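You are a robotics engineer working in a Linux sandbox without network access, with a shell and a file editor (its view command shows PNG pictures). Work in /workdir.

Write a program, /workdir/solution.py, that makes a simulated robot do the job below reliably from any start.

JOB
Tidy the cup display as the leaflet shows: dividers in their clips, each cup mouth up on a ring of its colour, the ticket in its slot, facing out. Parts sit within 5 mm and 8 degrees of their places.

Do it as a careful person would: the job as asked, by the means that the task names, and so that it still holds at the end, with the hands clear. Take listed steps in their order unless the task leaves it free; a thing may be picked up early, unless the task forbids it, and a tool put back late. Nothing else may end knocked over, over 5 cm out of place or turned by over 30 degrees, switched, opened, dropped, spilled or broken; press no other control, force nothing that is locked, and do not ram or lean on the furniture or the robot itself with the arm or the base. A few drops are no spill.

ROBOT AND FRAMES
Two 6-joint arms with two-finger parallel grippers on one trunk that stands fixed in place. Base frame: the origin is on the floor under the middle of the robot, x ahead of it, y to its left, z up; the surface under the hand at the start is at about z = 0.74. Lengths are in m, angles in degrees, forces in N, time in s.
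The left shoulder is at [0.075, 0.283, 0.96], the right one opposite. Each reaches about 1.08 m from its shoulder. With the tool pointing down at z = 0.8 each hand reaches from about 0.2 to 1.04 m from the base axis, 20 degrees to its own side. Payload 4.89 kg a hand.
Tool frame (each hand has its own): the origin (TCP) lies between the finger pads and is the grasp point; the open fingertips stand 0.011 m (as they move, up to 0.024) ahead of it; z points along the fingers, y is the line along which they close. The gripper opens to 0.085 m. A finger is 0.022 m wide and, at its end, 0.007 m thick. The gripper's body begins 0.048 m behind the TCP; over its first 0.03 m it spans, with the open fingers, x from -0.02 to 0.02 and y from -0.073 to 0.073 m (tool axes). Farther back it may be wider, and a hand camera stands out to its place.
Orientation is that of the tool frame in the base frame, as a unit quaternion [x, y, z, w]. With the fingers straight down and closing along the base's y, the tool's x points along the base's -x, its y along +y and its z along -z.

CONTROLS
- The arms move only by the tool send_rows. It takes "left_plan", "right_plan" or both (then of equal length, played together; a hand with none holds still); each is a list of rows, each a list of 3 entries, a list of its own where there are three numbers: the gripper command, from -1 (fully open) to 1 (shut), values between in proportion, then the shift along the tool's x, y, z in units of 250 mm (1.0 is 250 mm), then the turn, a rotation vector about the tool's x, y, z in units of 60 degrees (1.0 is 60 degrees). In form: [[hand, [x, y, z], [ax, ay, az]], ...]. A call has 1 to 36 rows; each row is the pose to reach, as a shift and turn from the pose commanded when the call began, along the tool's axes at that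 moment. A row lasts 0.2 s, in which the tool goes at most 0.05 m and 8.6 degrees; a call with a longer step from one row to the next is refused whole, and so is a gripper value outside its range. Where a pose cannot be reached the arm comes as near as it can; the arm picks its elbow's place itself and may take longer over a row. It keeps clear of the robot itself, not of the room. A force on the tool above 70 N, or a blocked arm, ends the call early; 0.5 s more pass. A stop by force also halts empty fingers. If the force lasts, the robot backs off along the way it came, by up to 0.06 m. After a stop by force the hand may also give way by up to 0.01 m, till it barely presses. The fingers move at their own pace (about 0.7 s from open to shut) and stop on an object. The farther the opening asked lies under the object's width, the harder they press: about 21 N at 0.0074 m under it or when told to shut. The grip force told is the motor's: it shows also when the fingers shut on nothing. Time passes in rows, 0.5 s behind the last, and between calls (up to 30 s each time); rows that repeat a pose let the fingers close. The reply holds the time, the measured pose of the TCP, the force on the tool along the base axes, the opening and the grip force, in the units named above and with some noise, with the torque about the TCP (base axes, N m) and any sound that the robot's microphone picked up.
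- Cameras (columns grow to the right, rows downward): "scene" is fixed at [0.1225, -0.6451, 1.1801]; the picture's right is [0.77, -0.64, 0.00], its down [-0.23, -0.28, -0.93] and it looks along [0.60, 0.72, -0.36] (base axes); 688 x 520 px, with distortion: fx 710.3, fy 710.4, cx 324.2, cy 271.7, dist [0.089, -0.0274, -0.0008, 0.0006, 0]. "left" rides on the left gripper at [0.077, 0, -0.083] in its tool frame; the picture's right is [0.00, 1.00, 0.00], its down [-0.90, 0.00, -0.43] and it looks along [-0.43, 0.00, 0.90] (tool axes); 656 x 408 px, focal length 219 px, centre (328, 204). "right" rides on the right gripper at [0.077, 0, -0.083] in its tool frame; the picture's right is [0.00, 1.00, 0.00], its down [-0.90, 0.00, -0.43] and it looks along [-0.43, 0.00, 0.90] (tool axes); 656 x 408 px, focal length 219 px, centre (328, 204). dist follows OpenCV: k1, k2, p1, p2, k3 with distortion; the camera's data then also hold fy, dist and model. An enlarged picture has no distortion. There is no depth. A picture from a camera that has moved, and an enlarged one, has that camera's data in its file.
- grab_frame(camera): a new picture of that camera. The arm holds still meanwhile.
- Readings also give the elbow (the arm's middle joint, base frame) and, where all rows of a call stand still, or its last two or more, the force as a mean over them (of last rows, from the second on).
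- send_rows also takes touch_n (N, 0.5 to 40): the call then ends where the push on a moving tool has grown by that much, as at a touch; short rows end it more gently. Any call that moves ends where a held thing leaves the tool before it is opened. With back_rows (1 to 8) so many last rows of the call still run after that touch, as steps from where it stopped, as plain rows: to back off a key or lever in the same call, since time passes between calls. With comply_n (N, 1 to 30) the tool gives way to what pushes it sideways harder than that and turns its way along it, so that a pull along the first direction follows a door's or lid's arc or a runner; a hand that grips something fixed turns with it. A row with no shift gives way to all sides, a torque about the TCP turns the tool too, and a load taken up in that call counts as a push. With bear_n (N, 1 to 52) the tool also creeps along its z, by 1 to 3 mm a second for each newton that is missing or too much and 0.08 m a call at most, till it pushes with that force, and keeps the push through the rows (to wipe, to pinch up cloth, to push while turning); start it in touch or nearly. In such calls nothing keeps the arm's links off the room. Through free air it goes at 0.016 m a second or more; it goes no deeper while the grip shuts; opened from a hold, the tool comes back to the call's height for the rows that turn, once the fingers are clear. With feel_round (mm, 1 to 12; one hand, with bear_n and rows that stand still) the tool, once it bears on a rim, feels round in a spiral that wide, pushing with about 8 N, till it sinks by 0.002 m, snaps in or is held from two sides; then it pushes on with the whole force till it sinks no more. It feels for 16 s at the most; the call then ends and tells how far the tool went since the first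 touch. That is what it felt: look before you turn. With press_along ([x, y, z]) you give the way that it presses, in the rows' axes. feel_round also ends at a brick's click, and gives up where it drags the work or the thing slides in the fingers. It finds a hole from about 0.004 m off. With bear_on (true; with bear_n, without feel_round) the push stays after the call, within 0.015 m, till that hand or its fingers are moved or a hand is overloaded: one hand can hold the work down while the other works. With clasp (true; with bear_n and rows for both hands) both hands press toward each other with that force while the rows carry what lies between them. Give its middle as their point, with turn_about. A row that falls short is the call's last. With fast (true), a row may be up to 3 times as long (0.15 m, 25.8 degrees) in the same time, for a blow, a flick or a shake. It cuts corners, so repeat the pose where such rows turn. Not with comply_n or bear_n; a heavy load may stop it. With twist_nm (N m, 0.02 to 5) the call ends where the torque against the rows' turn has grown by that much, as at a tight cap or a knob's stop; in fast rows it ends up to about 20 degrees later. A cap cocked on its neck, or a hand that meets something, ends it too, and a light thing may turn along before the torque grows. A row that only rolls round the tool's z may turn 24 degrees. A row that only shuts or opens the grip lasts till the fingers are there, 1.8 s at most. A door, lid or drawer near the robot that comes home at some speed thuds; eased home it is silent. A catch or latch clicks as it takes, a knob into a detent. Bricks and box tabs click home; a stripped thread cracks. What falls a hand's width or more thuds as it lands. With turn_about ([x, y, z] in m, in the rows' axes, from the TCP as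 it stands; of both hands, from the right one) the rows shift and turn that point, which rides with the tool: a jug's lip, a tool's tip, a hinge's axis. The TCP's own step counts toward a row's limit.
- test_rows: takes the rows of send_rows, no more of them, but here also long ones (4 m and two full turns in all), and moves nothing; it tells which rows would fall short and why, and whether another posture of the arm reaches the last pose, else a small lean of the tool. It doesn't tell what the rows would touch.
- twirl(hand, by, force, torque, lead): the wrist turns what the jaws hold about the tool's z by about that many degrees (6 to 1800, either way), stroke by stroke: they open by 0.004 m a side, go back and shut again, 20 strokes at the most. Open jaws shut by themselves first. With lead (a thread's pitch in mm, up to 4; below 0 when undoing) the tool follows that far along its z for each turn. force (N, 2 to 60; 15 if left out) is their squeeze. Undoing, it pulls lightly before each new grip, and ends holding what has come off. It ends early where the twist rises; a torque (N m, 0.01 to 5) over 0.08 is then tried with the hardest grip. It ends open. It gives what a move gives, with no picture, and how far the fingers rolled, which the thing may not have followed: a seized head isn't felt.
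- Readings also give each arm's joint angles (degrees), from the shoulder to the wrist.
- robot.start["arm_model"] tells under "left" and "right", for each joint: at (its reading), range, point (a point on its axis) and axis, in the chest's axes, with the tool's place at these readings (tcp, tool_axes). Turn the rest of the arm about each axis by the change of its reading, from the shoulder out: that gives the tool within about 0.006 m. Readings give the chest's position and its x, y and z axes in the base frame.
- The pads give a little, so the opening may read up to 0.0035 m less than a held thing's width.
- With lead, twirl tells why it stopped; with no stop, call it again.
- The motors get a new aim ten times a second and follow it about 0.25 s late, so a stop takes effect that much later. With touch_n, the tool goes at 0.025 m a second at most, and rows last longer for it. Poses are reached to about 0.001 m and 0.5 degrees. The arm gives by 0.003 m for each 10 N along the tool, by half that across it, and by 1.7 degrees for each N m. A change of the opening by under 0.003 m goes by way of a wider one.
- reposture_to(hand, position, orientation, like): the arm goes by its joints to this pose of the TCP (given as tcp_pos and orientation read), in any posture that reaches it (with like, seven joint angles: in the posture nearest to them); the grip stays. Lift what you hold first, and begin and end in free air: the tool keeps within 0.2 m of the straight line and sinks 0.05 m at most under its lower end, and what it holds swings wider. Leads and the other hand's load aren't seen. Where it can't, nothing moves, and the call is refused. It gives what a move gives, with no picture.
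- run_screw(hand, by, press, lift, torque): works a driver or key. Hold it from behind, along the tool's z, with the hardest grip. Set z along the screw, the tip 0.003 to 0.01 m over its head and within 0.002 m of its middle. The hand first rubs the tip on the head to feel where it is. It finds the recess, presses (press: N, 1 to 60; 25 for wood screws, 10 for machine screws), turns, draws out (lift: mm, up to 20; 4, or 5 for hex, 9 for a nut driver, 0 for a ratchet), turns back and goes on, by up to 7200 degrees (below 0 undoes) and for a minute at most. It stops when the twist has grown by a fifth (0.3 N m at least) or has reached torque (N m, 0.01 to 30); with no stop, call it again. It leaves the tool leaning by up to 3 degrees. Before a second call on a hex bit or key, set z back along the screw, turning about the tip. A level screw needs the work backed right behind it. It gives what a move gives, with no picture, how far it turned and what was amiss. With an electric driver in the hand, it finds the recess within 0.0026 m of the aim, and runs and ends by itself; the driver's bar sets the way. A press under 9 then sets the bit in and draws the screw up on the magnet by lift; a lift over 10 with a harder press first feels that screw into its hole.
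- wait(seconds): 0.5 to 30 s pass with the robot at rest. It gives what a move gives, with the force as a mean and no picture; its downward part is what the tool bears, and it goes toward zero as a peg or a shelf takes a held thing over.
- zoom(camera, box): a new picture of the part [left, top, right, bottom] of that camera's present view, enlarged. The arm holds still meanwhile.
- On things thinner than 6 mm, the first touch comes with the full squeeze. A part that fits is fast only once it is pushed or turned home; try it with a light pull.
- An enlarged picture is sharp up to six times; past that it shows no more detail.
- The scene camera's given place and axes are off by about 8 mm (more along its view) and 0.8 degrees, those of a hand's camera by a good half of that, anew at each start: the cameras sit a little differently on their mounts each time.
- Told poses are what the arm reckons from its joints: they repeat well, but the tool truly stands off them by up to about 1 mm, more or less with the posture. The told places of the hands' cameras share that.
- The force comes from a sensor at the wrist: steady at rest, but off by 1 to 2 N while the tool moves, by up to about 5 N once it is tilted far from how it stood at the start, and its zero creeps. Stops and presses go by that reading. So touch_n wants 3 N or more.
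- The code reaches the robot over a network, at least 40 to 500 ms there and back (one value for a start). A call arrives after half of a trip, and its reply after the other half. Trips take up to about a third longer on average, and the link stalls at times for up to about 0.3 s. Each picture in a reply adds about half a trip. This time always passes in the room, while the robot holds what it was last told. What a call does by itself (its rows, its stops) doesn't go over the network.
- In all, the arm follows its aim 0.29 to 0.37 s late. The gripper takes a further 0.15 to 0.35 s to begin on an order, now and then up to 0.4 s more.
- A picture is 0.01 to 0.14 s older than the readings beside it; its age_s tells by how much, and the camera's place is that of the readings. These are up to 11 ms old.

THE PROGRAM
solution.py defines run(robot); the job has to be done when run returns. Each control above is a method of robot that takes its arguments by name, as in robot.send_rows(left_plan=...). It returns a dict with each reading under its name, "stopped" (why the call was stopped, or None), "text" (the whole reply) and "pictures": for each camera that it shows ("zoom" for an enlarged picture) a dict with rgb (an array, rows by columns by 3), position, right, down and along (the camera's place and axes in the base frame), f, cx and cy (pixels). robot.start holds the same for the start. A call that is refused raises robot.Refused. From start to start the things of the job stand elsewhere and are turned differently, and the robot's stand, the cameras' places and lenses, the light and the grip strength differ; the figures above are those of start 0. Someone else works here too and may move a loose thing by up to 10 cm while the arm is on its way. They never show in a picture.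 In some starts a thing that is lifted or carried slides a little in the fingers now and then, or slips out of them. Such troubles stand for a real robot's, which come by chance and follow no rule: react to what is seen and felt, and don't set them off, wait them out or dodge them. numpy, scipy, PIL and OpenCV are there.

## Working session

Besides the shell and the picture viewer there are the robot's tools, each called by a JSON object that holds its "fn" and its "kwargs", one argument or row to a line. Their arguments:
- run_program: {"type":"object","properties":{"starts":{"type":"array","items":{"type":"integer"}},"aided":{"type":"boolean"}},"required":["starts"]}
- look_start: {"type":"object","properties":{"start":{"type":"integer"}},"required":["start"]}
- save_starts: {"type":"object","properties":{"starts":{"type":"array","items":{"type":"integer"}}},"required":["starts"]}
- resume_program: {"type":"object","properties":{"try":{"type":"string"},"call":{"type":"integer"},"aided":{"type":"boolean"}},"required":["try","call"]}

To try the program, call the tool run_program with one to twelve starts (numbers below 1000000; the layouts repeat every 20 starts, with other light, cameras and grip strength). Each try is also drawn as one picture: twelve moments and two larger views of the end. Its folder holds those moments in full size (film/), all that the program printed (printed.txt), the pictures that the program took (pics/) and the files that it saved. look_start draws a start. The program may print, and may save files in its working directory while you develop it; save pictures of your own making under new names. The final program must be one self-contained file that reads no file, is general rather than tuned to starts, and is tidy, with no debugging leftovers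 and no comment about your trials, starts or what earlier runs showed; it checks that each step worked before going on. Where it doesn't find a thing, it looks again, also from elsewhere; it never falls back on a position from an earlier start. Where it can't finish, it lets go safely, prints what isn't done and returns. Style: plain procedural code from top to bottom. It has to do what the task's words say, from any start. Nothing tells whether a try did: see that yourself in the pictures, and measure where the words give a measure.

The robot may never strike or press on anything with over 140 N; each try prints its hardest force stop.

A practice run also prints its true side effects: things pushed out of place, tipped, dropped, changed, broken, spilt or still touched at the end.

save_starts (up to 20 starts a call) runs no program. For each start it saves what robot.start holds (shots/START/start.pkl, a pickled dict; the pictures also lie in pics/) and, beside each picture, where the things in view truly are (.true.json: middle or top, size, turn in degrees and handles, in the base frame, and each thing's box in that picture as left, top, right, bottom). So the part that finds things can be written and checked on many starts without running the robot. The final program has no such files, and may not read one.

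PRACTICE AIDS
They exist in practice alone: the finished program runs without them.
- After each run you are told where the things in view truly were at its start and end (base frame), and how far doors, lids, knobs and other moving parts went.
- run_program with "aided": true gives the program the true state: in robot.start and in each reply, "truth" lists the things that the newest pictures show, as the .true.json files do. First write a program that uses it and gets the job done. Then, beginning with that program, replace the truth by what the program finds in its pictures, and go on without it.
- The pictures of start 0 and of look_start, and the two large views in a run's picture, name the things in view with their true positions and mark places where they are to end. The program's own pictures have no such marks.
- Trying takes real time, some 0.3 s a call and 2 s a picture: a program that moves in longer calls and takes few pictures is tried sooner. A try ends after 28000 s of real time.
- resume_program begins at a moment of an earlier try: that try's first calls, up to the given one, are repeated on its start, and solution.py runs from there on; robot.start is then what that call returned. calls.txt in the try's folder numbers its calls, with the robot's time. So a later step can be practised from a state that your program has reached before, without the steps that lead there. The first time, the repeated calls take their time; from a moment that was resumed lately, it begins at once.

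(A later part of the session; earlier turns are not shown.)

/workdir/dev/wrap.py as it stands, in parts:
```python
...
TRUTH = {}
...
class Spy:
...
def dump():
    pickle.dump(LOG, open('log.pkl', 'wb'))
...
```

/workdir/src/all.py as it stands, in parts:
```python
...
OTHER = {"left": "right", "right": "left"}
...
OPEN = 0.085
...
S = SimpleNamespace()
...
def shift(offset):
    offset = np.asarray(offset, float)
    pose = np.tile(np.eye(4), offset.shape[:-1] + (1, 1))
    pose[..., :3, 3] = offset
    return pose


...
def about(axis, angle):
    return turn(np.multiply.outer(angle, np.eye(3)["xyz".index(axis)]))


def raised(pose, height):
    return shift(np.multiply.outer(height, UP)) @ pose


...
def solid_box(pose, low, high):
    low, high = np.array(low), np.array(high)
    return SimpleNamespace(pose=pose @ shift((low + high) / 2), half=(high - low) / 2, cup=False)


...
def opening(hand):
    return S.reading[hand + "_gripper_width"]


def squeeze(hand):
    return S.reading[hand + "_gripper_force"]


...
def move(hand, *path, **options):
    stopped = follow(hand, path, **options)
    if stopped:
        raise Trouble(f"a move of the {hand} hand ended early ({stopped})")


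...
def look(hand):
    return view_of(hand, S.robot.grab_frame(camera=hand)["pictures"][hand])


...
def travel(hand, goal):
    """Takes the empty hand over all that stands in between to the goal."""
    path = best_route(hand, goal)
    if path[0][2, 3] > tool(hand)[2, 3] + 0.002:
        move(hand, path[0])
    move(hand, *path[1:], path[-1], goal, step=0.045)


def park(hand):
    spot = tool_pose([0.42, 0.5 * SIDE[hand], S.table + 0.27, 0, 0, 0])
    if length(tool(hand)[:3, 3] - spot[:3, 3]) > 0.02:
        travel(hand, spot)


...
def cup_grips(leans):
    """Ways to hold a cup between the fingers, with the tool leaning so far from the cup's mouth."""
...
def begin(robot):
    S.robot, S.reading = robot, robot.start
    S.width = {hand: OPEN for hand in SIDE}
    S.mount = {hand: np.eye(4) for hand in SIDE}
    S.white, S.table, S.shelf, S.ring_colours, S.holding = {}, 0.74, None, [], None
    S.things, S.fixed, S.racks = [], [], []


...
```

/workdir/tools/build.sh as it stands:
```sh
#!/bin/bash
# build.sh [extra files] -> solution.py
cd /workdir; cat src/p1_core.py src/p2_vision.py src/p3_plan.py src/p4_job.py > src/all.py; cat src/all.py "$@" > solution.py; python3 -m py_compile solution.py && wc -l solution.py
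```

View /workdir/view/held.png

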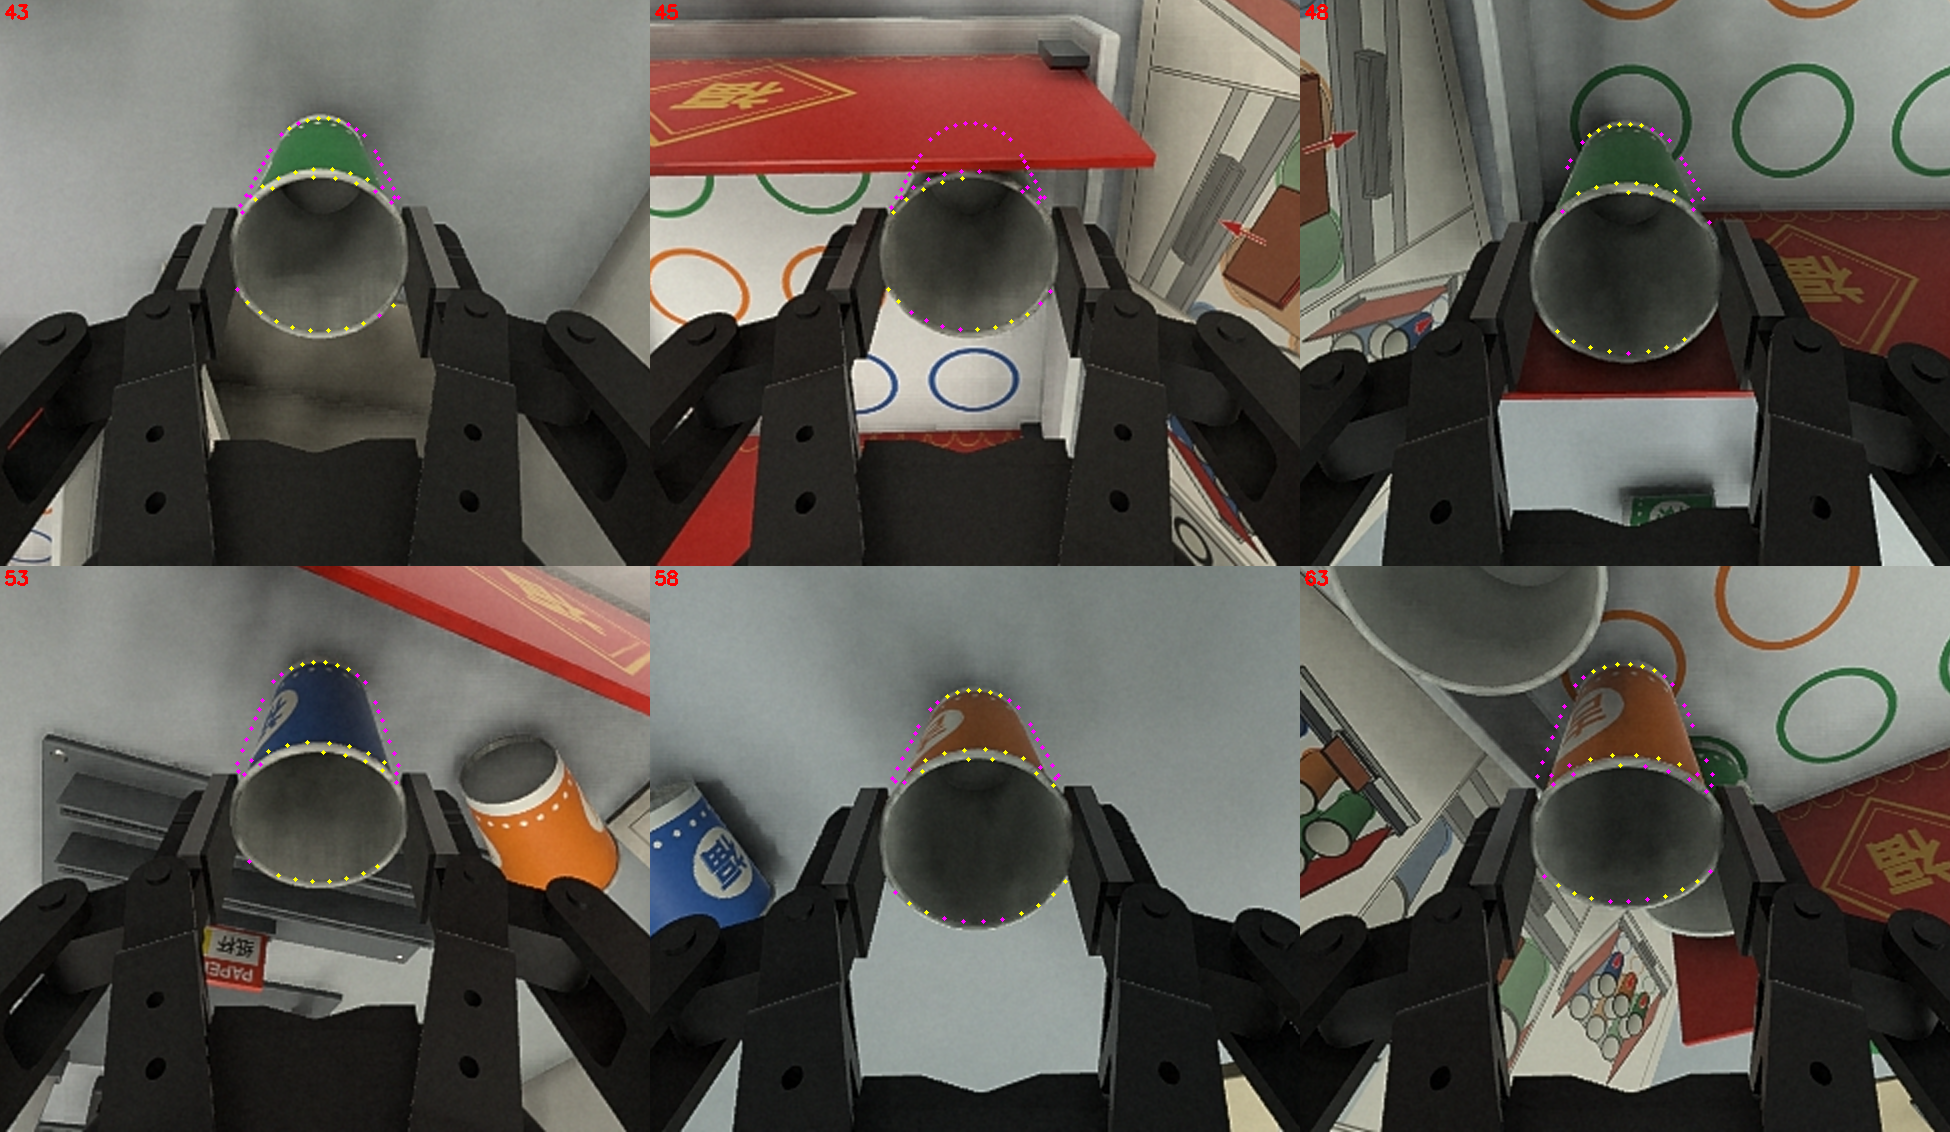

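```bash
cd /workdir; grep -v "fit shelf\|STOCK" runs/010_start1/notes.txt | sed 's/Traceback.*raise Trouble//; s/; the commanded pose.*//' | cut -c1-170 | head -190
```

```text
[c44 v22 t85] calib 0.24925996085446053 [ 0.6948 -0.08    0.7525] -6.29810902942035
[c44 v22 t85] == TAKE divider right lean 0 final 1 goal [0.707 0.03  0.798] tilt 0 score -0.4 at [ 664.7 -350.3  791.5] tilt 0.0 | err [-0.3 -0.3  0.5] true tilt 0 yaw 0.
[c46 v23 t105]       fit divider seen 1.00/55 moved [-0.  -0.4 -0. ] 0.1
[c50 v23 t112]    gripped 0.0027 21.1
[c51 v24 t112]       fit divider seen 0.97/36 moved [0. 0. 0.] 0.0
[c51 v24 t112]    held 0.0027 21.1 at [ 664.7 -350.7  811.5] tilt 0.0 | err [-0.3 -0.7  0.5] true tilt 0 yaw 0.0
[c54 v25 t118]       fit divider seen 0.64/36 moved [0. 0. 0.] 0.0
[c54 v25 t118]    held 0.0027 20.8 at [706.2  29.9 860. ] tilt 0.1 | err [ 0.2 -0.1  1. ] true tilt 0 yaw -6.0
[c57 v27 t123]       fit divider seen 0.92/98 moved [ 1.  -1.4 -1. ] 1.0
[c57 v27 t123]    held 0.0027 21.0 at [707.4  28.3 858.8] tilt 1.0 | err [ 1.4 -1.7 -0.2] true tilt 0 yaw -6.0
[c60 v29 t125]       fit divider seen 0.97/74 moved [-0.1  0.2 -0. ] 0.3
[c60 v29 t125]    held 0.0027 21.1 at [707.   29.7 843.2] tilt 0.3 | err [ 1.  -1.3 -0.8] true tilt 1 yaw -6.0
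[c63 v30 t126]    !! stopped in row 2 (right hand): the force on the tool changed by as much as was asked
[c63 v30 t129]    insert 0 0.0 left 0.0115 [-0.1 -0.9  0.1]
[c66 v32 t130]       fit divider seen 0.97/97 moved [-0.1 -0.3 -0.2] 2.4
[c66 v32 t130]    held 0.0027 21.4 at [707.2  29.6 844.4] tilt 2.1 | err [ 1.2 -2.4 -0.6] true tilt 3 yaw -6.0
[c69 v33 t132]    !! stopped in row 2 (right hand): the force on the tool changed by as much as was asked
[c69 v33 t135]    insert 0 -0.00018110765391223023 left 0.0062 [-0.3 -0.9  1.8]
[c69 v33 t135]    letgo 0.003 20.8 [-0.5 -1.   1.1] [-0.1 -1.1  6.2]
[c73 v35 t138]       fit divider seen 0.96/137 moved [-2.2  1.2  0.4] 3.4
[c73 v35 t138]    done at [704.7  30.  804.1] tilt 3.8 | err [ 0.7 -2.  -0.9] true tilt 4 yaw -7.0 [-2.2 -0.1  6.6]
[c73 v35 t138] == TAKE divider left lean 0 final 1 goal [0.707 0.03  0.798] tilt 0 score -0.0 at [704.7  30.  804.1] tilt 3.8 | err [ 0.7 -2.  -0.9] true tilt 4 yaw -7.0
[c76 v36 t147]       fit divider seen 0.72/76 moved [ 0.2  1.6 -0. ] 0.3
[c80 v36 t154]    gripped 0.003 20.7
[c81 v37 t154]       fit divider seen 0.43/35 moved [0. 0. 0.] 0.0
[c81 v37 t154]    held 0.003 20.7 at [704.7  31.9 824.9] tilt 3.8 | err [ 0.7  0.9 -1.1] true tilt 5 yaw -7.0
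[c84 v38 t156]       fit divider seen 0.26/35 moved [0. 0. 0.] 0.0
[c84 v38 t156]    held 0.0027 20.7 at [706.9  30.  861. ] tilt 0.3 | err [ 0.9  1.  -1. ] true tilt 1 yaw -6.0
[c87 v40 t162]       fit divider seen 0.81/96 moved [-0.   1.7 -1.6] 1.0
[c87 v40 t162]    held 0.0027 20.3 at [706.8  31.8 859.2] tilt 1.3 | err [ 0.8  1.8 -2.8] true tilt 1 yaw -6.0
[c90 v42 t164]       fit divider seen 0.82/99 moved [-0.5 -0.8  0.4] 0.5
[c90 v42 t164]    held 0.0027 20.7 at [706.4  29.2 844.5] tilt 0.5 | err [ 0.4  1.2 -2.5] true tilt 1 yaw -6.0
[c93 v43 t168]    insert 0 0.0 left -0.0021 [-0.1  2.9  3.1]
[c93 v43 t168]    letgo 0.003 20.8 [0.  3.  1.9] [ 0.3  1.5 -2.1]
[c97 v45 t171]       fit divider seen 0.88/123 moved [-0.8  2.5  0.9] 1.6
[c97 v45 t171]    done at [706.4  33.9 796.3] tilt 2.1 | err [-0.6  2.9 -0.7] true tilt 2 yaw -6.0 [-1.   3.9 -1.2]
[c97 v45 t171] == TAKE divider left lean 0 final 1 goal [0.707 0.03  0.798] tilt 0 score -0.0 at [706.4  33.9 796.3] tilt 2.1 | err [-0.6  2.9 -0.7] true tilt 2 yaw -6.0
[c100 v46 t178]       fit divider seen 0.91/68 moved [0.  0.1 0. ] 0.0
[c104 v46 t185]    gripped 0.003 20.8
[c105 v47 t185]       fit divider seen 0.17/36 moved [0. 0. 0.] 0.0
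[c105 v47 t185] TROUBLE (f"the {name_of(thing)} is no longer seen in the fingers") | <run_path>.Trouble: the divider is no longer seen in the fingers | 
[c106 v47 t185]    !! stopped in row 1 (left hand): the force on the tool changed by as much as was asked
[c129 v57 t228] == TAKE divider left lean 0 final 1 goal [0.707 0.03  0.798] tilt 0 score -0.0 at [708.3  32.2 806.2] tilt 4.6 | err [ 0.3 -0.8  1.2] true tilt 5 yaw -8.0
[c132 v58 t242]       fit divider seen 1.00/77 moved [ 0.   0.3 -0. ] 0.0
[c136 v58 t248]    gripped 0.0027 21.2
[c137 v59 t248]       fit divider seen 0.41/34 moved [0. 0. 0.] 0.0
[c137 v59 t248]    held 0.0027 21.2 at [708.   32.5 826. ] tilt 4.6 | err [0.  0.5 1. ] true tilt 5 yaw -8.0
[c140 v60 t250]       fit divider seen 0.49/35 moved [0. 0. 0.] 0.0
[c140 v60 t250]    held 0.0027 20.8 at [707.6  29.4 862. ] tilt 0.3 | err [0.6 0.4 4. ] true tilt 1 yaw -6.0
[c143 v62 t256]       fit divider seen 0.78/102 moved [-0.1  0.7 -4.8] 1.2
[c143 v62 t256]    held 0.0027 21.0 at [707.5  30.4 856.9] tilt 1.1 | err [ 0.5  1.4 -1.1] true tilt 1 yaw -6.0
[c146 v64 t258]       fit divider seen 0.83/103 moved [-0.2 -0.4  0.6] 0.4
[c146 v64 t258]    held 0.0027 20.9 at [706.8  29.7 843.1] tilt 0.8 | err [-0.2  0.7 -0.9] true tilt 1 yaw -6.0
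[c149 v65 t262]    insert 0 0.0 left -0.0006 [-1.3  3.   4. ]
[c149 v65 t262]    letgo 0.003 21.1 [-1.4  3.8  3.9] [ 0.1  0.6 -0.6]
[c153 v67 t266]       fit divider seen 0.85/164 moved [ 0.2  0.5 -0. ] 2.1
[c153 v67 t266]    done at [707.2  31.  796.9] tilt 1.6 | err [ 0.2 -0.  -0.1] true tilt 2 yaw -6.0 [ 0.2  1.1 -0.7]
[c153 v67 t266] == TAKE divider right lean 0 final 1 goal [ 0.683 -0.19   0.798] tilt 0 score -0.2 at [ 665.1 -396.   791.2] tilt 0.6 | err [ 0.1 -1.   0.2] true tilt 0 y
[c156 v68 t275]       fit divider seen 1.00/56 moved [-0. -0.  0.] 0.2
[c160 v68 t282]    gripped 0.0027 21.0
[c161 v69 t282]       fit divider seen 0.88/33 moved [0. 0. 0.] 0.0
[c161 v69 t282]    held 0.0027 21.0 at [ 665.6 -396.9  811.1] tilt 1.1 | err [-0.4 -0.9  0.1] true tilt 1 yaw 0.0
[c164 v70 t286]       fit divider seen 0.75/36 moved [0. 0. 0.] 0.0
[c164 v70 t286]    held 0.0027 21.3 at [ 682.4 -189.7  860.6] tilt 0.3 | err [ 0.4 -0.7  5.6] true tilt 1 yaw -6.0
[c167 v72 t292]       fit divider seen 0.99/96 moved [ 0.4 -0.7 -6.3] 0.8
[c167 v72 t292]    held 0.0027 20.6 at [ 682.9 -190.7  854.2] tilt 0.6 | err [ 0.9 -1.7 -0.8] true tilt 1 yaw -6.0
[c170 v74 t294]       fit divider seen 0.96/95 moved [ 0.   0.  -0.3] 0.2
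[c170 v74 t294]    held 0.0027 21.0 at [ 682.8 -189.6  844.3] tilt 0.4 | err [ 0.8 -1.6 -0.7] true tilt 1 yaw -6.0
[c173 v75 t298]    insert 0 0.0 left -0.0019 [-2.5 -0.6  4.6]
[c173 v75 t298]    letgo 0.0027 20.9 [-2.4 -0.7  4.9] [ 0.1 -0.6 -1.9]
[c177 v77 t302]       fit divider seen 0.93/107 moved [-0.2 -1.9  0.5] 0.9
[c177 v77 t302]    done at [ 682.6 -192.3  796.2] tilt 0.8 | err [ 0.6 -2.3 -0.8] true tilt 2 yaw -6.0 [ 0.2 -2.5 -1.4]
[c177 v77 t302] == TAKE green cup right lean 10 final True goal [ 0.769 -0.021  0.784] tilt 0 score -1.2 at [661.1 125.  772. ] tilt 0.0 | err [ 0.1 -0.   1. ] true tilt 
[c180 v78 t312]       fit cup seen 0.74/66 moved [-0.5 -0.7  0. ] 0.0
[c184 v78 t319]    gripped 0.0467 5.3
[c185 v79 t319]       fit cup seen 0.60/43 moved [ 3.2  2.2 -1.4] 2.0
[c185 v79 t319]    held 0.0467 5.3 at [664.  127.2 788.6] tilt 1.9 | err [ 3.   1.2 -1.4] true tilt 0 yaw 85.0
[c188 v80 t323]       fit cup seen 0.60/50 moved [ 0.8  1.4 -1.6] 0.4
[c188 v80 t323]    held 0.0467 5.6 at [770.5 -18.5 890.4] tilt 0.5 | err [ 4.5  1.5 -2.6] true tilt 2 yaw 77.0
[c191 v81 t326]       fit cup seen 0.59/44 moved [-2.7 -0.4  3.4] 2.8
[c191 v81 t326]    held 0.0467 5.3 at [765.9 -21.2 793.2] tilt 2.7 | err [ 2.9 -0.2 -0.8] true tilt 4 yaw 76.0
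[c194 v81 t330]    letgo 0.0467 5.3 [-0.1  0.6  0. ] [ 0.7  0.5 -0.7]
[c197 v82 t333]       fit cup seen 0.67/66 moved [-4.  -0.9  0. ] 0.0
[c197 v82 t333]    done at [764.8 -21.6 784. ] tilt 0.0 | err [-0.2 -1.6  1. ] true tilt 0 yaw 75.0 [-4.  -0.9  0. ]
[c197 v82 t333] == TAKE green cup right lean 10 final True goal [ 0.769 -0.021  0.784] tilt 0 score -1.2 at [764.8 -21.6 784. ] tilt 0.0 | err [-0.2 -1.6  1. ] true tilt 
[c199 v83 t334]       fit cup seen 0.74/66 moved [-0. -0.  0.] 0.0
[c203 v83 t341]    gripped 0.0486 3.0
[c204 v84 t341]       fit cup seen 0.58/50 moved [ 2.3  2.1 -1.9] 0.7
[c204 v84 t341]    held 0.0486 3.0 at [767.1 -19.5 801.4] tilt 0.7 | err [ 1.1  1.5 -1.6] true tilt 0 yaw 76.0
[c207 v85 t343]       fit cup seen 0.59/51 moved [ 0.7 -0.2 -0.2] 0.5
[c207 v85 t343]    held 0.0486 3.1 at [769.5 -20.5 817.4] tilt 0.7 | err [ 2.5  1.5 -1.6] true tilt 1 yaw 76.0
[c210 v86 t346]       fit cup seen 0.71/48 moved [-0.6 -0.8  0.7] 0.4
[c210 v86 t346]    held 0.0486 2.9 at [767.5 -21.2 790.5] tilt 0.3 | err [ 1.5 -0.2 -0.5] true tilt 1 yaw 76.0
[c213 v86 t349]    letgo 0.0486 3.2 [ 0.3 -0.1  0.2] [-0.5 -0.2 -0.2]
[c216 v87 t352]       fit cup seen 0.65/66 moved [-2.3 -1.2  0. ] 0.0
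[c216 v87 t352]    done at [766.5 -22.  784. ] tilt 0.0 | err [-0.5 -1.   1. ] true tilt 0 yaw 76.0 [-2.3 -1.2  0. ]
[c216 v87 t352] == TAKE blue cup left lean 10 final True goal [ 0.754 -0.154  0.784] tilt 0 score -1.2 at [456.3 -53.7 772. ] tilt 0.0 | err [ 0.3 -0.7  1. ] true tilt 0 
[c219 v88 t364]       fit cup seen 0.80/66 moved [0.6 0.7 0. ] 0.0
[c222 v88 t368]    !! stopped in row 2 (left hand): the held thing left the tool
[c223 v88 t370]    !! stopped in row 2 (left hand): the held thing left the tool
[c223 v88 t372] TROUBLE (f"a move of the {hand} hand ended early ({stopped})") | <run_path>.Trouble: a move of the left hand ended early (stopped in row 2 (left hand): th
[c246 v98 t414] == TAKE blue cup left lean 10 final True goal [ 0.754 -0.154  0.784] tilt 0 score -1.2 at [457.6 -54.3 772. ] tilt 0.0 | err [ 0.6 -0.3  1. ] true tilt 0 
[c249 v99 t429]       fit cup seen 0.71/66 moved [0.4 0.5 0. ] 0.0
[c252 v99 t433]    !! stopped in row 2 (left hand): the held thing left the tool
[c253 v99 t436]    gripped 0.0486 1.4
[c254 v100 t436]       fit cup seen 0.59/49 moved [ 1.5 -2.9 -1.8] 1.6
[c254 v100 t436]    held 0.0486 1.4 at [459.6 -56.9 789.5] tilt 1.6 | err [ 1.6 -2.9 -1.5] true tilt 0 yaw -139.0
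[c257 v101 t441]       fit cup seen 0.65/48 moved [ 1.2 -1.5 -1.2] 1.1
[c257 v101 t441]    held 0.0486 0.9 at [ 755.9 -155.1  816.8] tilt 1.1 | err [ 2.9 -4.1 -3.2] true tilt 2 yaw -136.0
[c260 v102 t443]       fit cup seen 0.68/47 moved [-1.4  3.4  2.3] 2.1
[c260 v102 t443]    held 0.0486 1.1 at [ 752.2 -150.1  792. ] tilt 2.5 | err [ 1.2 -1.1 -1. ] true tilt 3 yaw -136.0
[c263 v102 t446]    letgo 0.0486 1.3 [ 0.8  0.4 -0.1] [ 0.5  0.5 -0.3]
[c266 v103 t449]       fit cup seen 0.52/66 moved [-1.2  2.1  0. ] 0.0
[c266 v103 t449]    done at [ 752.8 -151.8  784. ] tilt 0.0 | err [0.8 0.2 1. ] true tilt 0 yaw -135.0 [-1.2  2.1  0. ]
[c266 v103 t449] == TAKE orange cup right lean 0 final True goal [ 0.761 -0.087  0.784] tilt 0 score -1.1 at [441.9 200.2 772. ] tilt 0.0 | err [-0.1 -0.8  1. ] true tilt
[c269 v104 t463]       fit cup seen 0.82/66 moved [-0.2 -0.4  0. ] 0.0
[c272 v104 t467]    !! stopped in row 2 (right hand): the held thing left the tool
[c273 v104 t470]    !! stopped in row 2 (right hand): the held thing left the tool
[c273 v104 t471] TROUBLE (f"a move of the {hand} hand ended early ({stopped})") | <run_path>.Trouble: a move of the right hand ended early (stopped in row 2 (right hand):
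[c297 v114 t521] == TAKE orange cup left lean 0 final True goal [ 0.761 -0.087  0.784] tilt 0 score -1.1 at [442.5 199.4 772. ] tilt 0.0 | err [ 0.5 -0.6  1. ] true tilt 
[c300 v115 t533]       fit cup seen 0.86/66 moved [0.1 0.7 0. ] 0.0
[c303 v115 t537]    !! stopped in row 2 (left hand): the held thing left the tool
[c304 v115 t542]    gripped 0.0471 0.0
[c305 v116 t542]       fit cup seen 0.55/55 moved [-0.6 -2.2 -7.8] 10.4
[c305 v116 t542]    held 0.0471 0.0 at [441.9 198.1 783.7] tilt 10.4 | err [ 0.9 -1.9 12.7] true tilt 0 yaw 99.0
[c308 v117 t549]       fit cup seen 0.18/51 moved [-1.7 10.6 11.9] 15.7
[c308 v117 t549] TROUBLE (f"the {name_of(thing)} is no longer seen in the fingers") | <run_path>.Trouble: the orange cup is no longer seen in the fingers | 
[c331 v127 t590] == TAKE orange cup left lean 0 final True goal [ 0.761 -0.087  0.784] tilt 0 score -1.0 at [442.5 199.7 772. ] tilt 0.0 | err [ 1.5 -0.3  1. ] true tilt 
[c334 v128 t603]       fit cup seen 0.74/66 moved [0.1 0.1 0. ] 0.0
[c338 v128 t610]    gripped 0.0479 2.5
[c339 v129 t610]       fit cup seen 0.53/51 moved [ 3.3 -1.  -4. ] 1.3
[c339 v129 t610]    held 0.0479 2.5 at [445.3 198.9 787.4] tilt 1.3 | err [ 3.3 -2.1 -3.6] true tilt 0 yaw 99.0
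[c342 v130 t617]       fit cup seen 0.51/51 moved [-0.1 -0.2 -0.5] 0.5
[c342 v130 t617]    held 0.0479 2.1 at [760.4 -89.1 862.3] tilt 0.2 | err [ 2.4 -3.1 -3.7] true tilt 1 yaw 78.0
[c345 v131 t620]       fit cup seen 0.65/51 moved [0.1 2.  1.8] 1.3
[c345 v131 t620]    held 0.0479 2.5 at [761.4 -85.  792.1] tilt 1.1 | err [ 2.4 -1.  -1.9] true tilt 1 yaw 78.0
[c348 v131 t623]    letgo 0.0479 1.4 [-0.2  0.7  0.1] [ 0.1 -0.8 -0.4]
[c351 v132 t626]       fit cup seen 0.65/60 moved [1.4 2.7 0. ] 0.0
[c351 v132 t626]    done at [762.8 -84.7 784. ] tilt 0.0 | err [0.8 0.3 1. ] true tilt 0 yaw 75.0 [1.4 2.7 0. ]
[c351 v132 t626] == TAKE green cup right lean 60 final False goal [ 0.48  -0.261  0.772] tilt 0 score -5.4 at [ 502.9 -277.4  765.5] tilt 83.0 | err [-1.1 -0.4  0.5] true
[c354 v133 t637]       fit cup seen 0.77/66 moved [-0.6 -0.   0. ] 0.6
[c358 v133 t644]    gripped 0.0456 3.7
[c359 v134 t644]       fit cup seen 0.86/22 moved [ 2.5 -0.2 -4.8] 10.4
[c359 v134 t644]    held 0.0456 3.7 at [ 505.2 -277.5  779.8] tilt 72.7 | err [ 0.2 -0.5 -4.2] true tilt 83 yaw -89.0
[c362 v135 t648]       fit cup seen 0.95/21 moved [-4.4 -0.1 -6.1] 5.3
[c362 v135 t648]    held 0.0456 3.5 at [ 476.2 -260.6  798.8] tilt 4.9 | err [-7.8 -0.6 -8.2] true tilt 11 yaw -89.0
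[c365 v136 t650]       fit cup seen 0.76/21 moved [-2.8  0.1 -2. ] 6.7
[c365 v136 t650]    held 0.0456 2.8 at [ 477.2 -260.   776.4] tilt 6.5 | err [-10.8  -1.  -10.6] true tilt 16 yaw -89.0
[c368 v136 t653]    letgo 0.0456 3.5 [ 0.8 -1.8  1.1] [ 0.4  1.1 -0.8]
[c371 v137 t656]       fit cup seen 0.13/30 moved [4.2 0.8 0. ] 0.0
[c371 v137 t656] TROUBLE (f"the {name_of(cup)} did not stay as it was set down") | <run_path>.Trouble: the green cup did not stay as it was set down | 
[c417 v157 t753] == TAKE green cup left lean 10 final True goal [ 0.702 -0.013  0.784] tilt 0 score -2.9 at [ 504.1 -258.7  772. ] tilt 0.0 | err [ 0.1 -0.7  1. ] true ti
[c420 v158 t772]       fit cup seen 1.00/30 moved [0.2 0.7 0. ] 0.0
[c423 v158 t776]    !! stopped in row 2 (left hand): the held thing left the tool
[c423 v158 t779] TROUBLE (f"the fingers found no {name_of(thing)}") | <run_path>.Trouble: the fingers found no green cup | 
[c446 v168 t821] == TAKE green cup left lean 10 final True goal [ 0.702 -0.013  0.784] tilt 0 score -2.9 at [ 505.  -258.5  772. ] tilt 0.0 | err [ 1.  -0.5  1. ] true ti
[c449 v169 t836]       fit cup seen 0.77/30 moved [-0.6  0.5  0. ] 0.0
[c452 v169 t842] TROUBLE (f"the fingers found no {name_of(thing)}") | <run_path>.Trouble: the fingers found no green cup | 
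[c497 v189 t934] == TAKE green cup right lean 20 final True goal [ 0.702 -0.013  0.784] tilt 0 score -3.0 at [ 503.6 -328.7  772. ] tilt 0.0 | err [-0.4 -0.7  1. ] true t
[c499 v190 t946]       fit cup seen 0.77/30 moved [-0.9  0.3  0. ] 0.0
[c503 v190 t953]    gripped 0.0483 1.6
[c504 v191 t953]       fit cup seen 0.86/21 moved [ -1.9 -11.1  -7.7] 16.4
[c504 v191 t953]    held 0.0483 1.6 at [ 500.6 -339.3  783.3] tilt 16.4 | err [ -2.4 -11.3  -6.7] true tilt 0 yaw -84.0
[c507 v192 t959]       fit cup seen 0.90/21 moved [ 0.1 -0.7 -1.2] 1.5
[c507 v192 t959]    held 0.0483 2.1 at [699.7 -13.  861.5] tilt 1.3 | err [  3.7  -9.  -11.5] true tilt 16 yaw -49.0
[c510 v193 t962]       fit cup seen 0.90/20 moved [ 0.2  1.3 -1.3] 2.4
[c510 v193 t962]    held 0.0483 1.7 at [702.4 -12.4 788.5] tilt 2.2 | err [  3.4  -7.4 -12.5] true tilt 18 yaw -50.0
[c513 v193 t965]    letgo 0.0483 1.9 [ 0.7 -0.1  1.9] [-0.4  0.9  0.3]
[c516 v194 t968]       fit cup seen 0.10/30 moved [ 1.1 -3.7  0. ] 0.0
[c516 v194 t968] TROUBLE (f"the {name_of(cup)} did not stay as it was set down") | <run_path>.Trouble: the green cup did not stay as it was set down | 
[c540 v204 t1017] == TAKE green cup left lean 10 final True goal [ 0.702 -0.013  0.784] tilt 0 score -4.9 at [695.2   2.6 784. ] tilt 0.0 | err [ 1.2 -0.4  1. ] true tilt
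[c543 v205 t1032]       fit cup seen 0.88/24 moved [-0.2  0.5  0. ] 0.0
[c546 v205 t1036]    !! stopped in row 2 (left hand): the held thing left the tool
[c547 v205 t1039]    gripped 0.0486 1.8
[c548 v206 t1039]       fit cup seen 0.30/46 moved [-7.   9.6 11.3] 11.9
[c548 v206 t1039]    held 0.0486 1.8 at [688.2  12.6 815.5] tilt 11.8 | err [-5.8  9.6 11.5] true tilt 0 yaw -54.0
[c551 v207 t1043]       fit cup seen 0.43/46 moved [-4.7 -3.3 -3.1] 5.9
[c551 v207 t1043]    held 0.0486 1.3 at [697.6 -16.7 858.2] tilt 5.9 | err [-1.4 10.3  6.2] true tilt 12 yaw -102.0
[c554 v208 t1047]       fit cup seen 0.32/59 moved [ 2.7 -1.1  5.7] 7.7
[c554 v208 t1047]    held 0.06 1.6 at [704.4 -13.7 795.1] tilt 7.7 | err [ 3.4 11.3  9.1] true tilt 9 yaw -106.0
[c555 v208 t1047]    !! stopped in row 2 (left hand): the held thing left the tool
[c555 v208 t1049] TROUBLE (f"a move of the {hand} hand ended early ({stopped})") | <run_path>.Trouble: a move of the left hand ended early (stopped in row 2 (left hand): 
[c578 v218 t1093] == TAKE green cup left lean 20 final True goal [ 0.702 -0.013  0.784] tilt 0 score -3.3 at [700.  -28.1 784. ] tilt 0.0 | err [ 1.  -1.1  1. ] true tilt
[c581 v219 t1108]       fit cup seen 0.83/30 moved [-1.2  1.1  0. ] 0.0
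[c584 v219 t1112]    !! stopped in row 2 (left hand): the held thing left the tool
[c585 v219 t1115]    gripped 0.0486 1.2
[c586 v220 t1115]       fit cup seen 0.85/20 moved [-2.9 -5.3 -4. ] 9.7
[c586 v220 t1115]    held 0.0486 1.2 at [695.5 -32.5 798.8] tilt 9.6 | err [-2.5 -5.5 -3.2] true tilt 0 yaw -105.0
[c589 v221 t1120]       fit cup seen 1.00/17 moved [ 0.9 -3.5 -4.7] 6.0
[c589 v221 t1120]    held 0.0486 2.1 at [702.6 -16.8 858. ] tilt 5.7 | err [ 4.6 -6.8 -9. ] true tilt 10 yaw -23.0
```

```bash
cd /workdir; grep -h "!!" runs/010_start[013]/notes.txt | sed 's/stopped in row/R/g; s/; the commanded pose is now the measured one//g; s/the force on the tool changed by as much as was asked; the commanded pose now lies on the row.s line, as far along as the tool got/touch/g' | cut -c1-200 | grep -v touch; sed -n '180,186p;220,225p' runs/010_start1/calls.txt | cut -c1-400; grep -h "gripped" runs/010_start3/notes.txt | tr '\n' ' '
```

```text
[c195 v67 t394]    !! R 2 (right hand): the held thing left the tool ['R 2 (right hand): the held thing left the tool']
[c724 v242 t1487]    !! R 3 (right hand): the held thing left the tool ['R 3 (right hand): the held thing left the tool']
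[c222 v88 t368]    !! R 2 (left hand): the held thing left the tool ['R 2 (left hand): the held thing left the tool']
[c223 v88 t370]    !! R 2 (left hand): the held thing left the tool ['heard: crack', 'R 2 (left hand): the held thing left the tool']
[c252 v99 t433]    !! R 2 (left hand): the held thing left the tool ['R 2 (left hand): the held thing left the tool']
[c272 v104 t467]    !! R 2 (right hand): the held thing left the tool ['R 2 (right hand): the held thing left the tool']
[c273 v104 t470]    !! R 2 (right hand): the held thing left the tool ['R 2 (right hand): the held thing left the tool']
[c303 v115 t537]    !! R 2 (left hand): the held thing left the tool ['R 2 (left hand): the held thing left the tool']
[c423 v158 t776]    !! R 2 (left hand): the held thing left the tool ['heard: crack', 'R 2 (left hand): the held thing left the tool']
[c546 v205 t1036]    !! R 2 (left hand): the held thing left the tool ['heard: crack', 'R 2 (left hand): the held thing left the tool']
[c555 v208 t1047]    !! R 2 (left hand): the held thing left the tool ['R 2 (left hand): the held thing left the tool']
[c584 v219 t1112]    !! R 2 (left hand): the held thing left the tool ['R 2 (left hand): the held thing left the tool']
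[c671 v250 t1272]    !! R 2 (right hand): the held thing left the tool ['heard: crack', 'R 2 (right hand): the held thing left the tool']
[c672 v250 t1274]    !! R 3 (right hand): the held thing left the tool ['R 3 (right hand): the held thing left the tool']
[c273 v92 t537]    !! R 2 (left hand): the held thing left the tool ['heard: crack', 'R 2 (left hand): the held thing left the tool']
[c339 v110 t633]    !! R 2 (left hand): the held thing left the tool ['R 2 (left hand): the held thing left the tool']
[c422 v139 t822]    !! R 2 (right hand): the held thing left the tool ['heard: crack', 'R 2 (right hand): the held thing left the tool']
[c995 v337 t2065]    !! R 2 (left hand): the held thing left the tool ['heard: crack', 'R 2 (left hand): the held thing left the tool']
180 312.2 s grab_frame
181 313.3 s send_rows
182 315.9 s send_rows
183 317.6 s send_rows
184 318.7 s send_rows
185 318.8 s grab_frame
186 320.3 s send_rows
220 365.0 s send_rows
221 367.7 s send_rows
222 370.0 s send_rows
223 371.8 s send_rows
224 373.5 s send_rows
225 375.4 s send_rows
[c48 v22 t129]    gripped 0.0029 35.7 [c72 v32 t174]    gripped 0.0029 35.6 [c96 v42 t218]    gripped 0.0472 4.8 [c138 v57 t305]    gripped 0.0488 3.4 [c157 v62 t333]    gripped 0.0488 3.4 [c177 v67 t372]    gripped 0.0491 4.1 [c196 v72 t406]    gripped 0.0488 3.6 [c216 v77 t448]    gripped 0.0488 3.7 [c235 v82 t475]    gripped 0.048 4.5 [c255 v87 t514]    gripped 0.0488 3.8 [c274 v92 t542]    gripped 0.0484 1.5 [c293 v97 t570]    gripped 0.0464 2.3 [c312 v102 t597]    gripped 0.0464 2.4 [c331 v107 t625]    gripped 0.0456 4.0 [c368 v121 t707]    gripped 0.0488 3.8 [c387 v126 t736]    gripped 0.0488 4.4 [c423 v139 t826]    gripped 0.048 1.5 [c466 v154 t919]    gripped 0.0468 1.8 [c532 v179 t1078]    gripped 0.046 4.1 [c597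 v204 t1233]    gripped 0.0488 3.4 [c617 v209 t1272]    gripped 0.0488 3.7 [c660 v224 t1364]    gripped 0.0488 3.6 [c701 v239 t1455]    gripped 0.0488 3.9 [c744 v254 t1549]    gripped 0.0472 6.1 [c790 v270 t1650]    gripped 0.0488 3.6 [c858 v296 t1814]    gripped 0.0488 3.8 [c880 v302 t1850]    gripped 0.0488 4.2 [c902 v308 t1886]    gripped 0.0472 4.9 [c951 v325 t1994]    gripped 0.0488 3.5 [c973 v331 t2027]    gripped 0.0488 3.8 [c996 v337 t2069]    gripped 0.048 1.6 
```

```bash
cd /workdir; for r in 003 004 005 006; do echo == $r; grep -v "^$" runs/${r}_start0/printed.txt | cut -c1-170 | grep -i "grip\|width\|w=\|crack\|left the" | head -30; done
```

```text
== 003
left_gripper_width: 0.0853
left_gripper_force: 0.2
right_gripper_width: 0.0853
right_gripper_force: 0.0
['stopped', 'text', 'time', 'left_tcp_pos', 'left_orientation', 'left_wrist_force', 'left_wrist_torque', 'left_gripper_width', 'left_gripper_force', 'left_joint angles', 
left_gripper_width: 0.0853
left_gripper_force: 0.0
right_gripper_width: 0.0853
right_gripper_force: 0.0
['stopped', 'text', 'time', 'left_tcp_pos', 'left_orientation', 'left_wrist_force', 'left_wrist_torque', 'left_gripper_width', 'left_gripper_force', 'left_joint angles', 
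left_gripper_width: 0.0853
left_gripper_force: 0.0
right_gripper_width: 0.0853
right_gripper_force: 0.0
['stopped', 'text', 'time', 'left_tcp_pos', 'left_orientation', 'left_wrist_force', 'left_wrist_torque', 'left_gripper_width', 'left_gripper_force', 'left_joint angles', 
left_gripper_width: 0.0853
left_gripper_force: 0.0
right_gripper_width: 0.0853
right_gripper_force: 0.1
['stopped', 'text', 'time', 'left_tcp_pos', 'left_orientation', 'left_wrist_force', 'left_wrist_torque', 'left_gripper_width', 'left_gripper_force', 'left_joint angles', 
== 004
== 005
grip left t 106.5 [0.5163, 0.3295, 0.799] [0.0, 1.0, 0.0, 0.0] F [0.3, -0.3, 0.9] T [0.04, 0.03, 0.01] w 0.0568 0.9 | None
grip left t 109.5 [0.5163, 0.3295, 0.7988] [0.0, 1.0, 0.0, 0.0] F [0.1, -0.3, 1.2] T [0.05, 0.06, 0.0] w 0.0545 4.6 | stopped in row 3 (left hand): the held thing left th
     ['stopped in row 3 (left hand): the held thing left the tool; the commanded pose is now the measured one']
grip left t 112.8 [0.5163, 0.3293, 0.7982] [0.0, 1.0, 0.001, 0.0] F [-0.4, -0.8, 0.1] T [0.13, -0.06, -0.01] w 0.0496 2.6 | None
grip left t 115.3 [0.5162, 0.3294, 0.7991] [0.0, 1.0, 0.0, 0.001] F [-0.7, -0.7, 2.3] T [0.09, -0.09, 0.02] w 0.0435 8.0 | None
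grip left t 133.5 [0.4727, 0.0888, 0.7724] [-0.412, 0.886, 0.089, 0.196] F [-0.8, -0.5, 0.7] T [0.06, -0.09, -0.03] w 0.0461 3.9 | None
== 006
grip left t 35.0 [0.517, 0.33, 0.8051] [0.0, 1.0, -0.001, -0.001] F [0.5, 0.7, 2.3] T [-0.06, 0.02, 0.02] w 0.0508 2.3 | None
grip left t 36.8 [0.517, 0.3299, 0.805] [0.0, 1.0, -0.002, -0.001] F [0.6, 0.4, 2.2] T [-0.03, 0.05, 0.02] w 0.0508 2.0 | None
grip left t 46.7 [0.5168, 0.33, 0.8062] [0.0, 1.0, -0.002, -0.001] F [-0.3, 0.2, 3.5] T [-0.06, 0.01, 0.0] w 0.0476 5.2 | None
grip left t 48.5 [0.5169, 0.33, 0.8062] [0.0, 1.0, -0.002, -0.001] F [0.0, 0.1, 3.5] T [-0.04, 0.05, -0.01] w 0.0476 5.3 | None
grip left t 58.9 [0.5173, 0.3302, 0.807] [0.0, 1.0, -0.001, 0.001] F [-1.0, 0.1, 6.1] T [0.0, 0.02, 0.0] w 0.0391 10.2 | None
     ['heard: crack']
grip left t 60.7 [0.5174, 0.3302, 0.807] [0.0, 1.0, -0.001, 0.001] F [-0.6, -0.2, 6.1] T [0.04, 0.03, 0.01] w 0.0389 9.6 | None
grip left t 70.5 [0.5173, 0.33, 0.8086] [0.0, 1.0, -0.001, 0.001] F [-0.1, 0.1, 4.9] T [0.05, 0.07, 0.01] w 0.0325 20.4 | None
grip left t 73.0 [0.5172, 0.3298, 0.8092] [0.0, 1.0, -0.001, 0.001] F [-0.8, -0.4, 5.0] T [0.07, 0.05, 0.01] w 0.0261 12.2 | None
```

```bash
cd /workdir; cat > dev/run_grip.py <<'EOF'
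def rows_to(hand, widths, wiggle=0):
    rows = [[float(1 - 2 * w / OPEN), [0, 0, wiggle / 0.25 * (i % 2)], [0, 0, 0]] for i, w in enumerate(widths)]
    t0 = S.reading['time']
    S.reading = S.robot.send_rows(**{hand + "_plan": rows}); S.width[hand] = widths[-1]
    tx = S.reading['text']
    return f"{opening(hand)*1000:.1f}/{squeeze(hand):.1f}" + ('L' if 'left the tool' in tx else '') + ('CRACK' if 'crack' in tx else '') + f"({S.reading['time']-t0:.1f}s)"
def run(robot):
    try:
        begin(Spy(robot))
        S.fixed = [solid_box(np.eye(4), [0.2, -2, 0], [2, 2, S.table + 0.07])]
        ts = {tuple(t['centre']): t for t in TRUTH['last'] if 'paper cup' in t['name'] and t['tilt'] < 5}
        cups = sorted(ts, key=lambda c: c[0])[:2]
        grip = cup_grips([0])[0]
        ramp = lambda a, b, st: list(np.linspace(a, b, int((a - b) / st) + 1)) + [b]
        tests = [[('ramp.6', ramp(0.058, 0.049, 0.0006), 0), ('ramp.6w', ramp(0.058, 0.049, 0.0006), 0.0003), ('ramp1.2', ramp(0.058, 0.049, 0.0012), 0), ('ramp1.2w', ramp(0.058, 0.049, 0.0012), 0.0003)],
                 [('d52', [0.052] * 2, 0), ('d51', [0.051] * 2, 0), ('d50', [0.050] * 2, 0), ('d49', [0.049] * 2, 0)]]
        for c, test in zip(cups, tests):
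            hand = 'left' if c[1] > -0.1 else 'right'
            park(OTHER[hand]); S.width[hand] = 0.064
            pick = shift([c[0], c[1], 0.7718]) @ about('z', 90 * (c[1] < -0.1)) @ grip.pose
            travel(hand, raised(pick, 0.08)); move(hand, pick, step=0.02)
            for name, widths, wig in test:
                out = []
                for k in range(7):
                    out.append(rows_to(hand, widths, wig))
                    if k == 0: look(hand)
                    r = rows_to(hand, [0.064] * 2)
                    if 'CRACK' in r: out.append(r)
                print(hand, name, ' '.join(out))
            move(hand, raised(pick, 0.15))
    except Exception:
        traceback.print_exc()
    dump()
EOF
tools/build.sh dev/wrap.py dev/run_grip.py
```

```text
1473 solution.py
```

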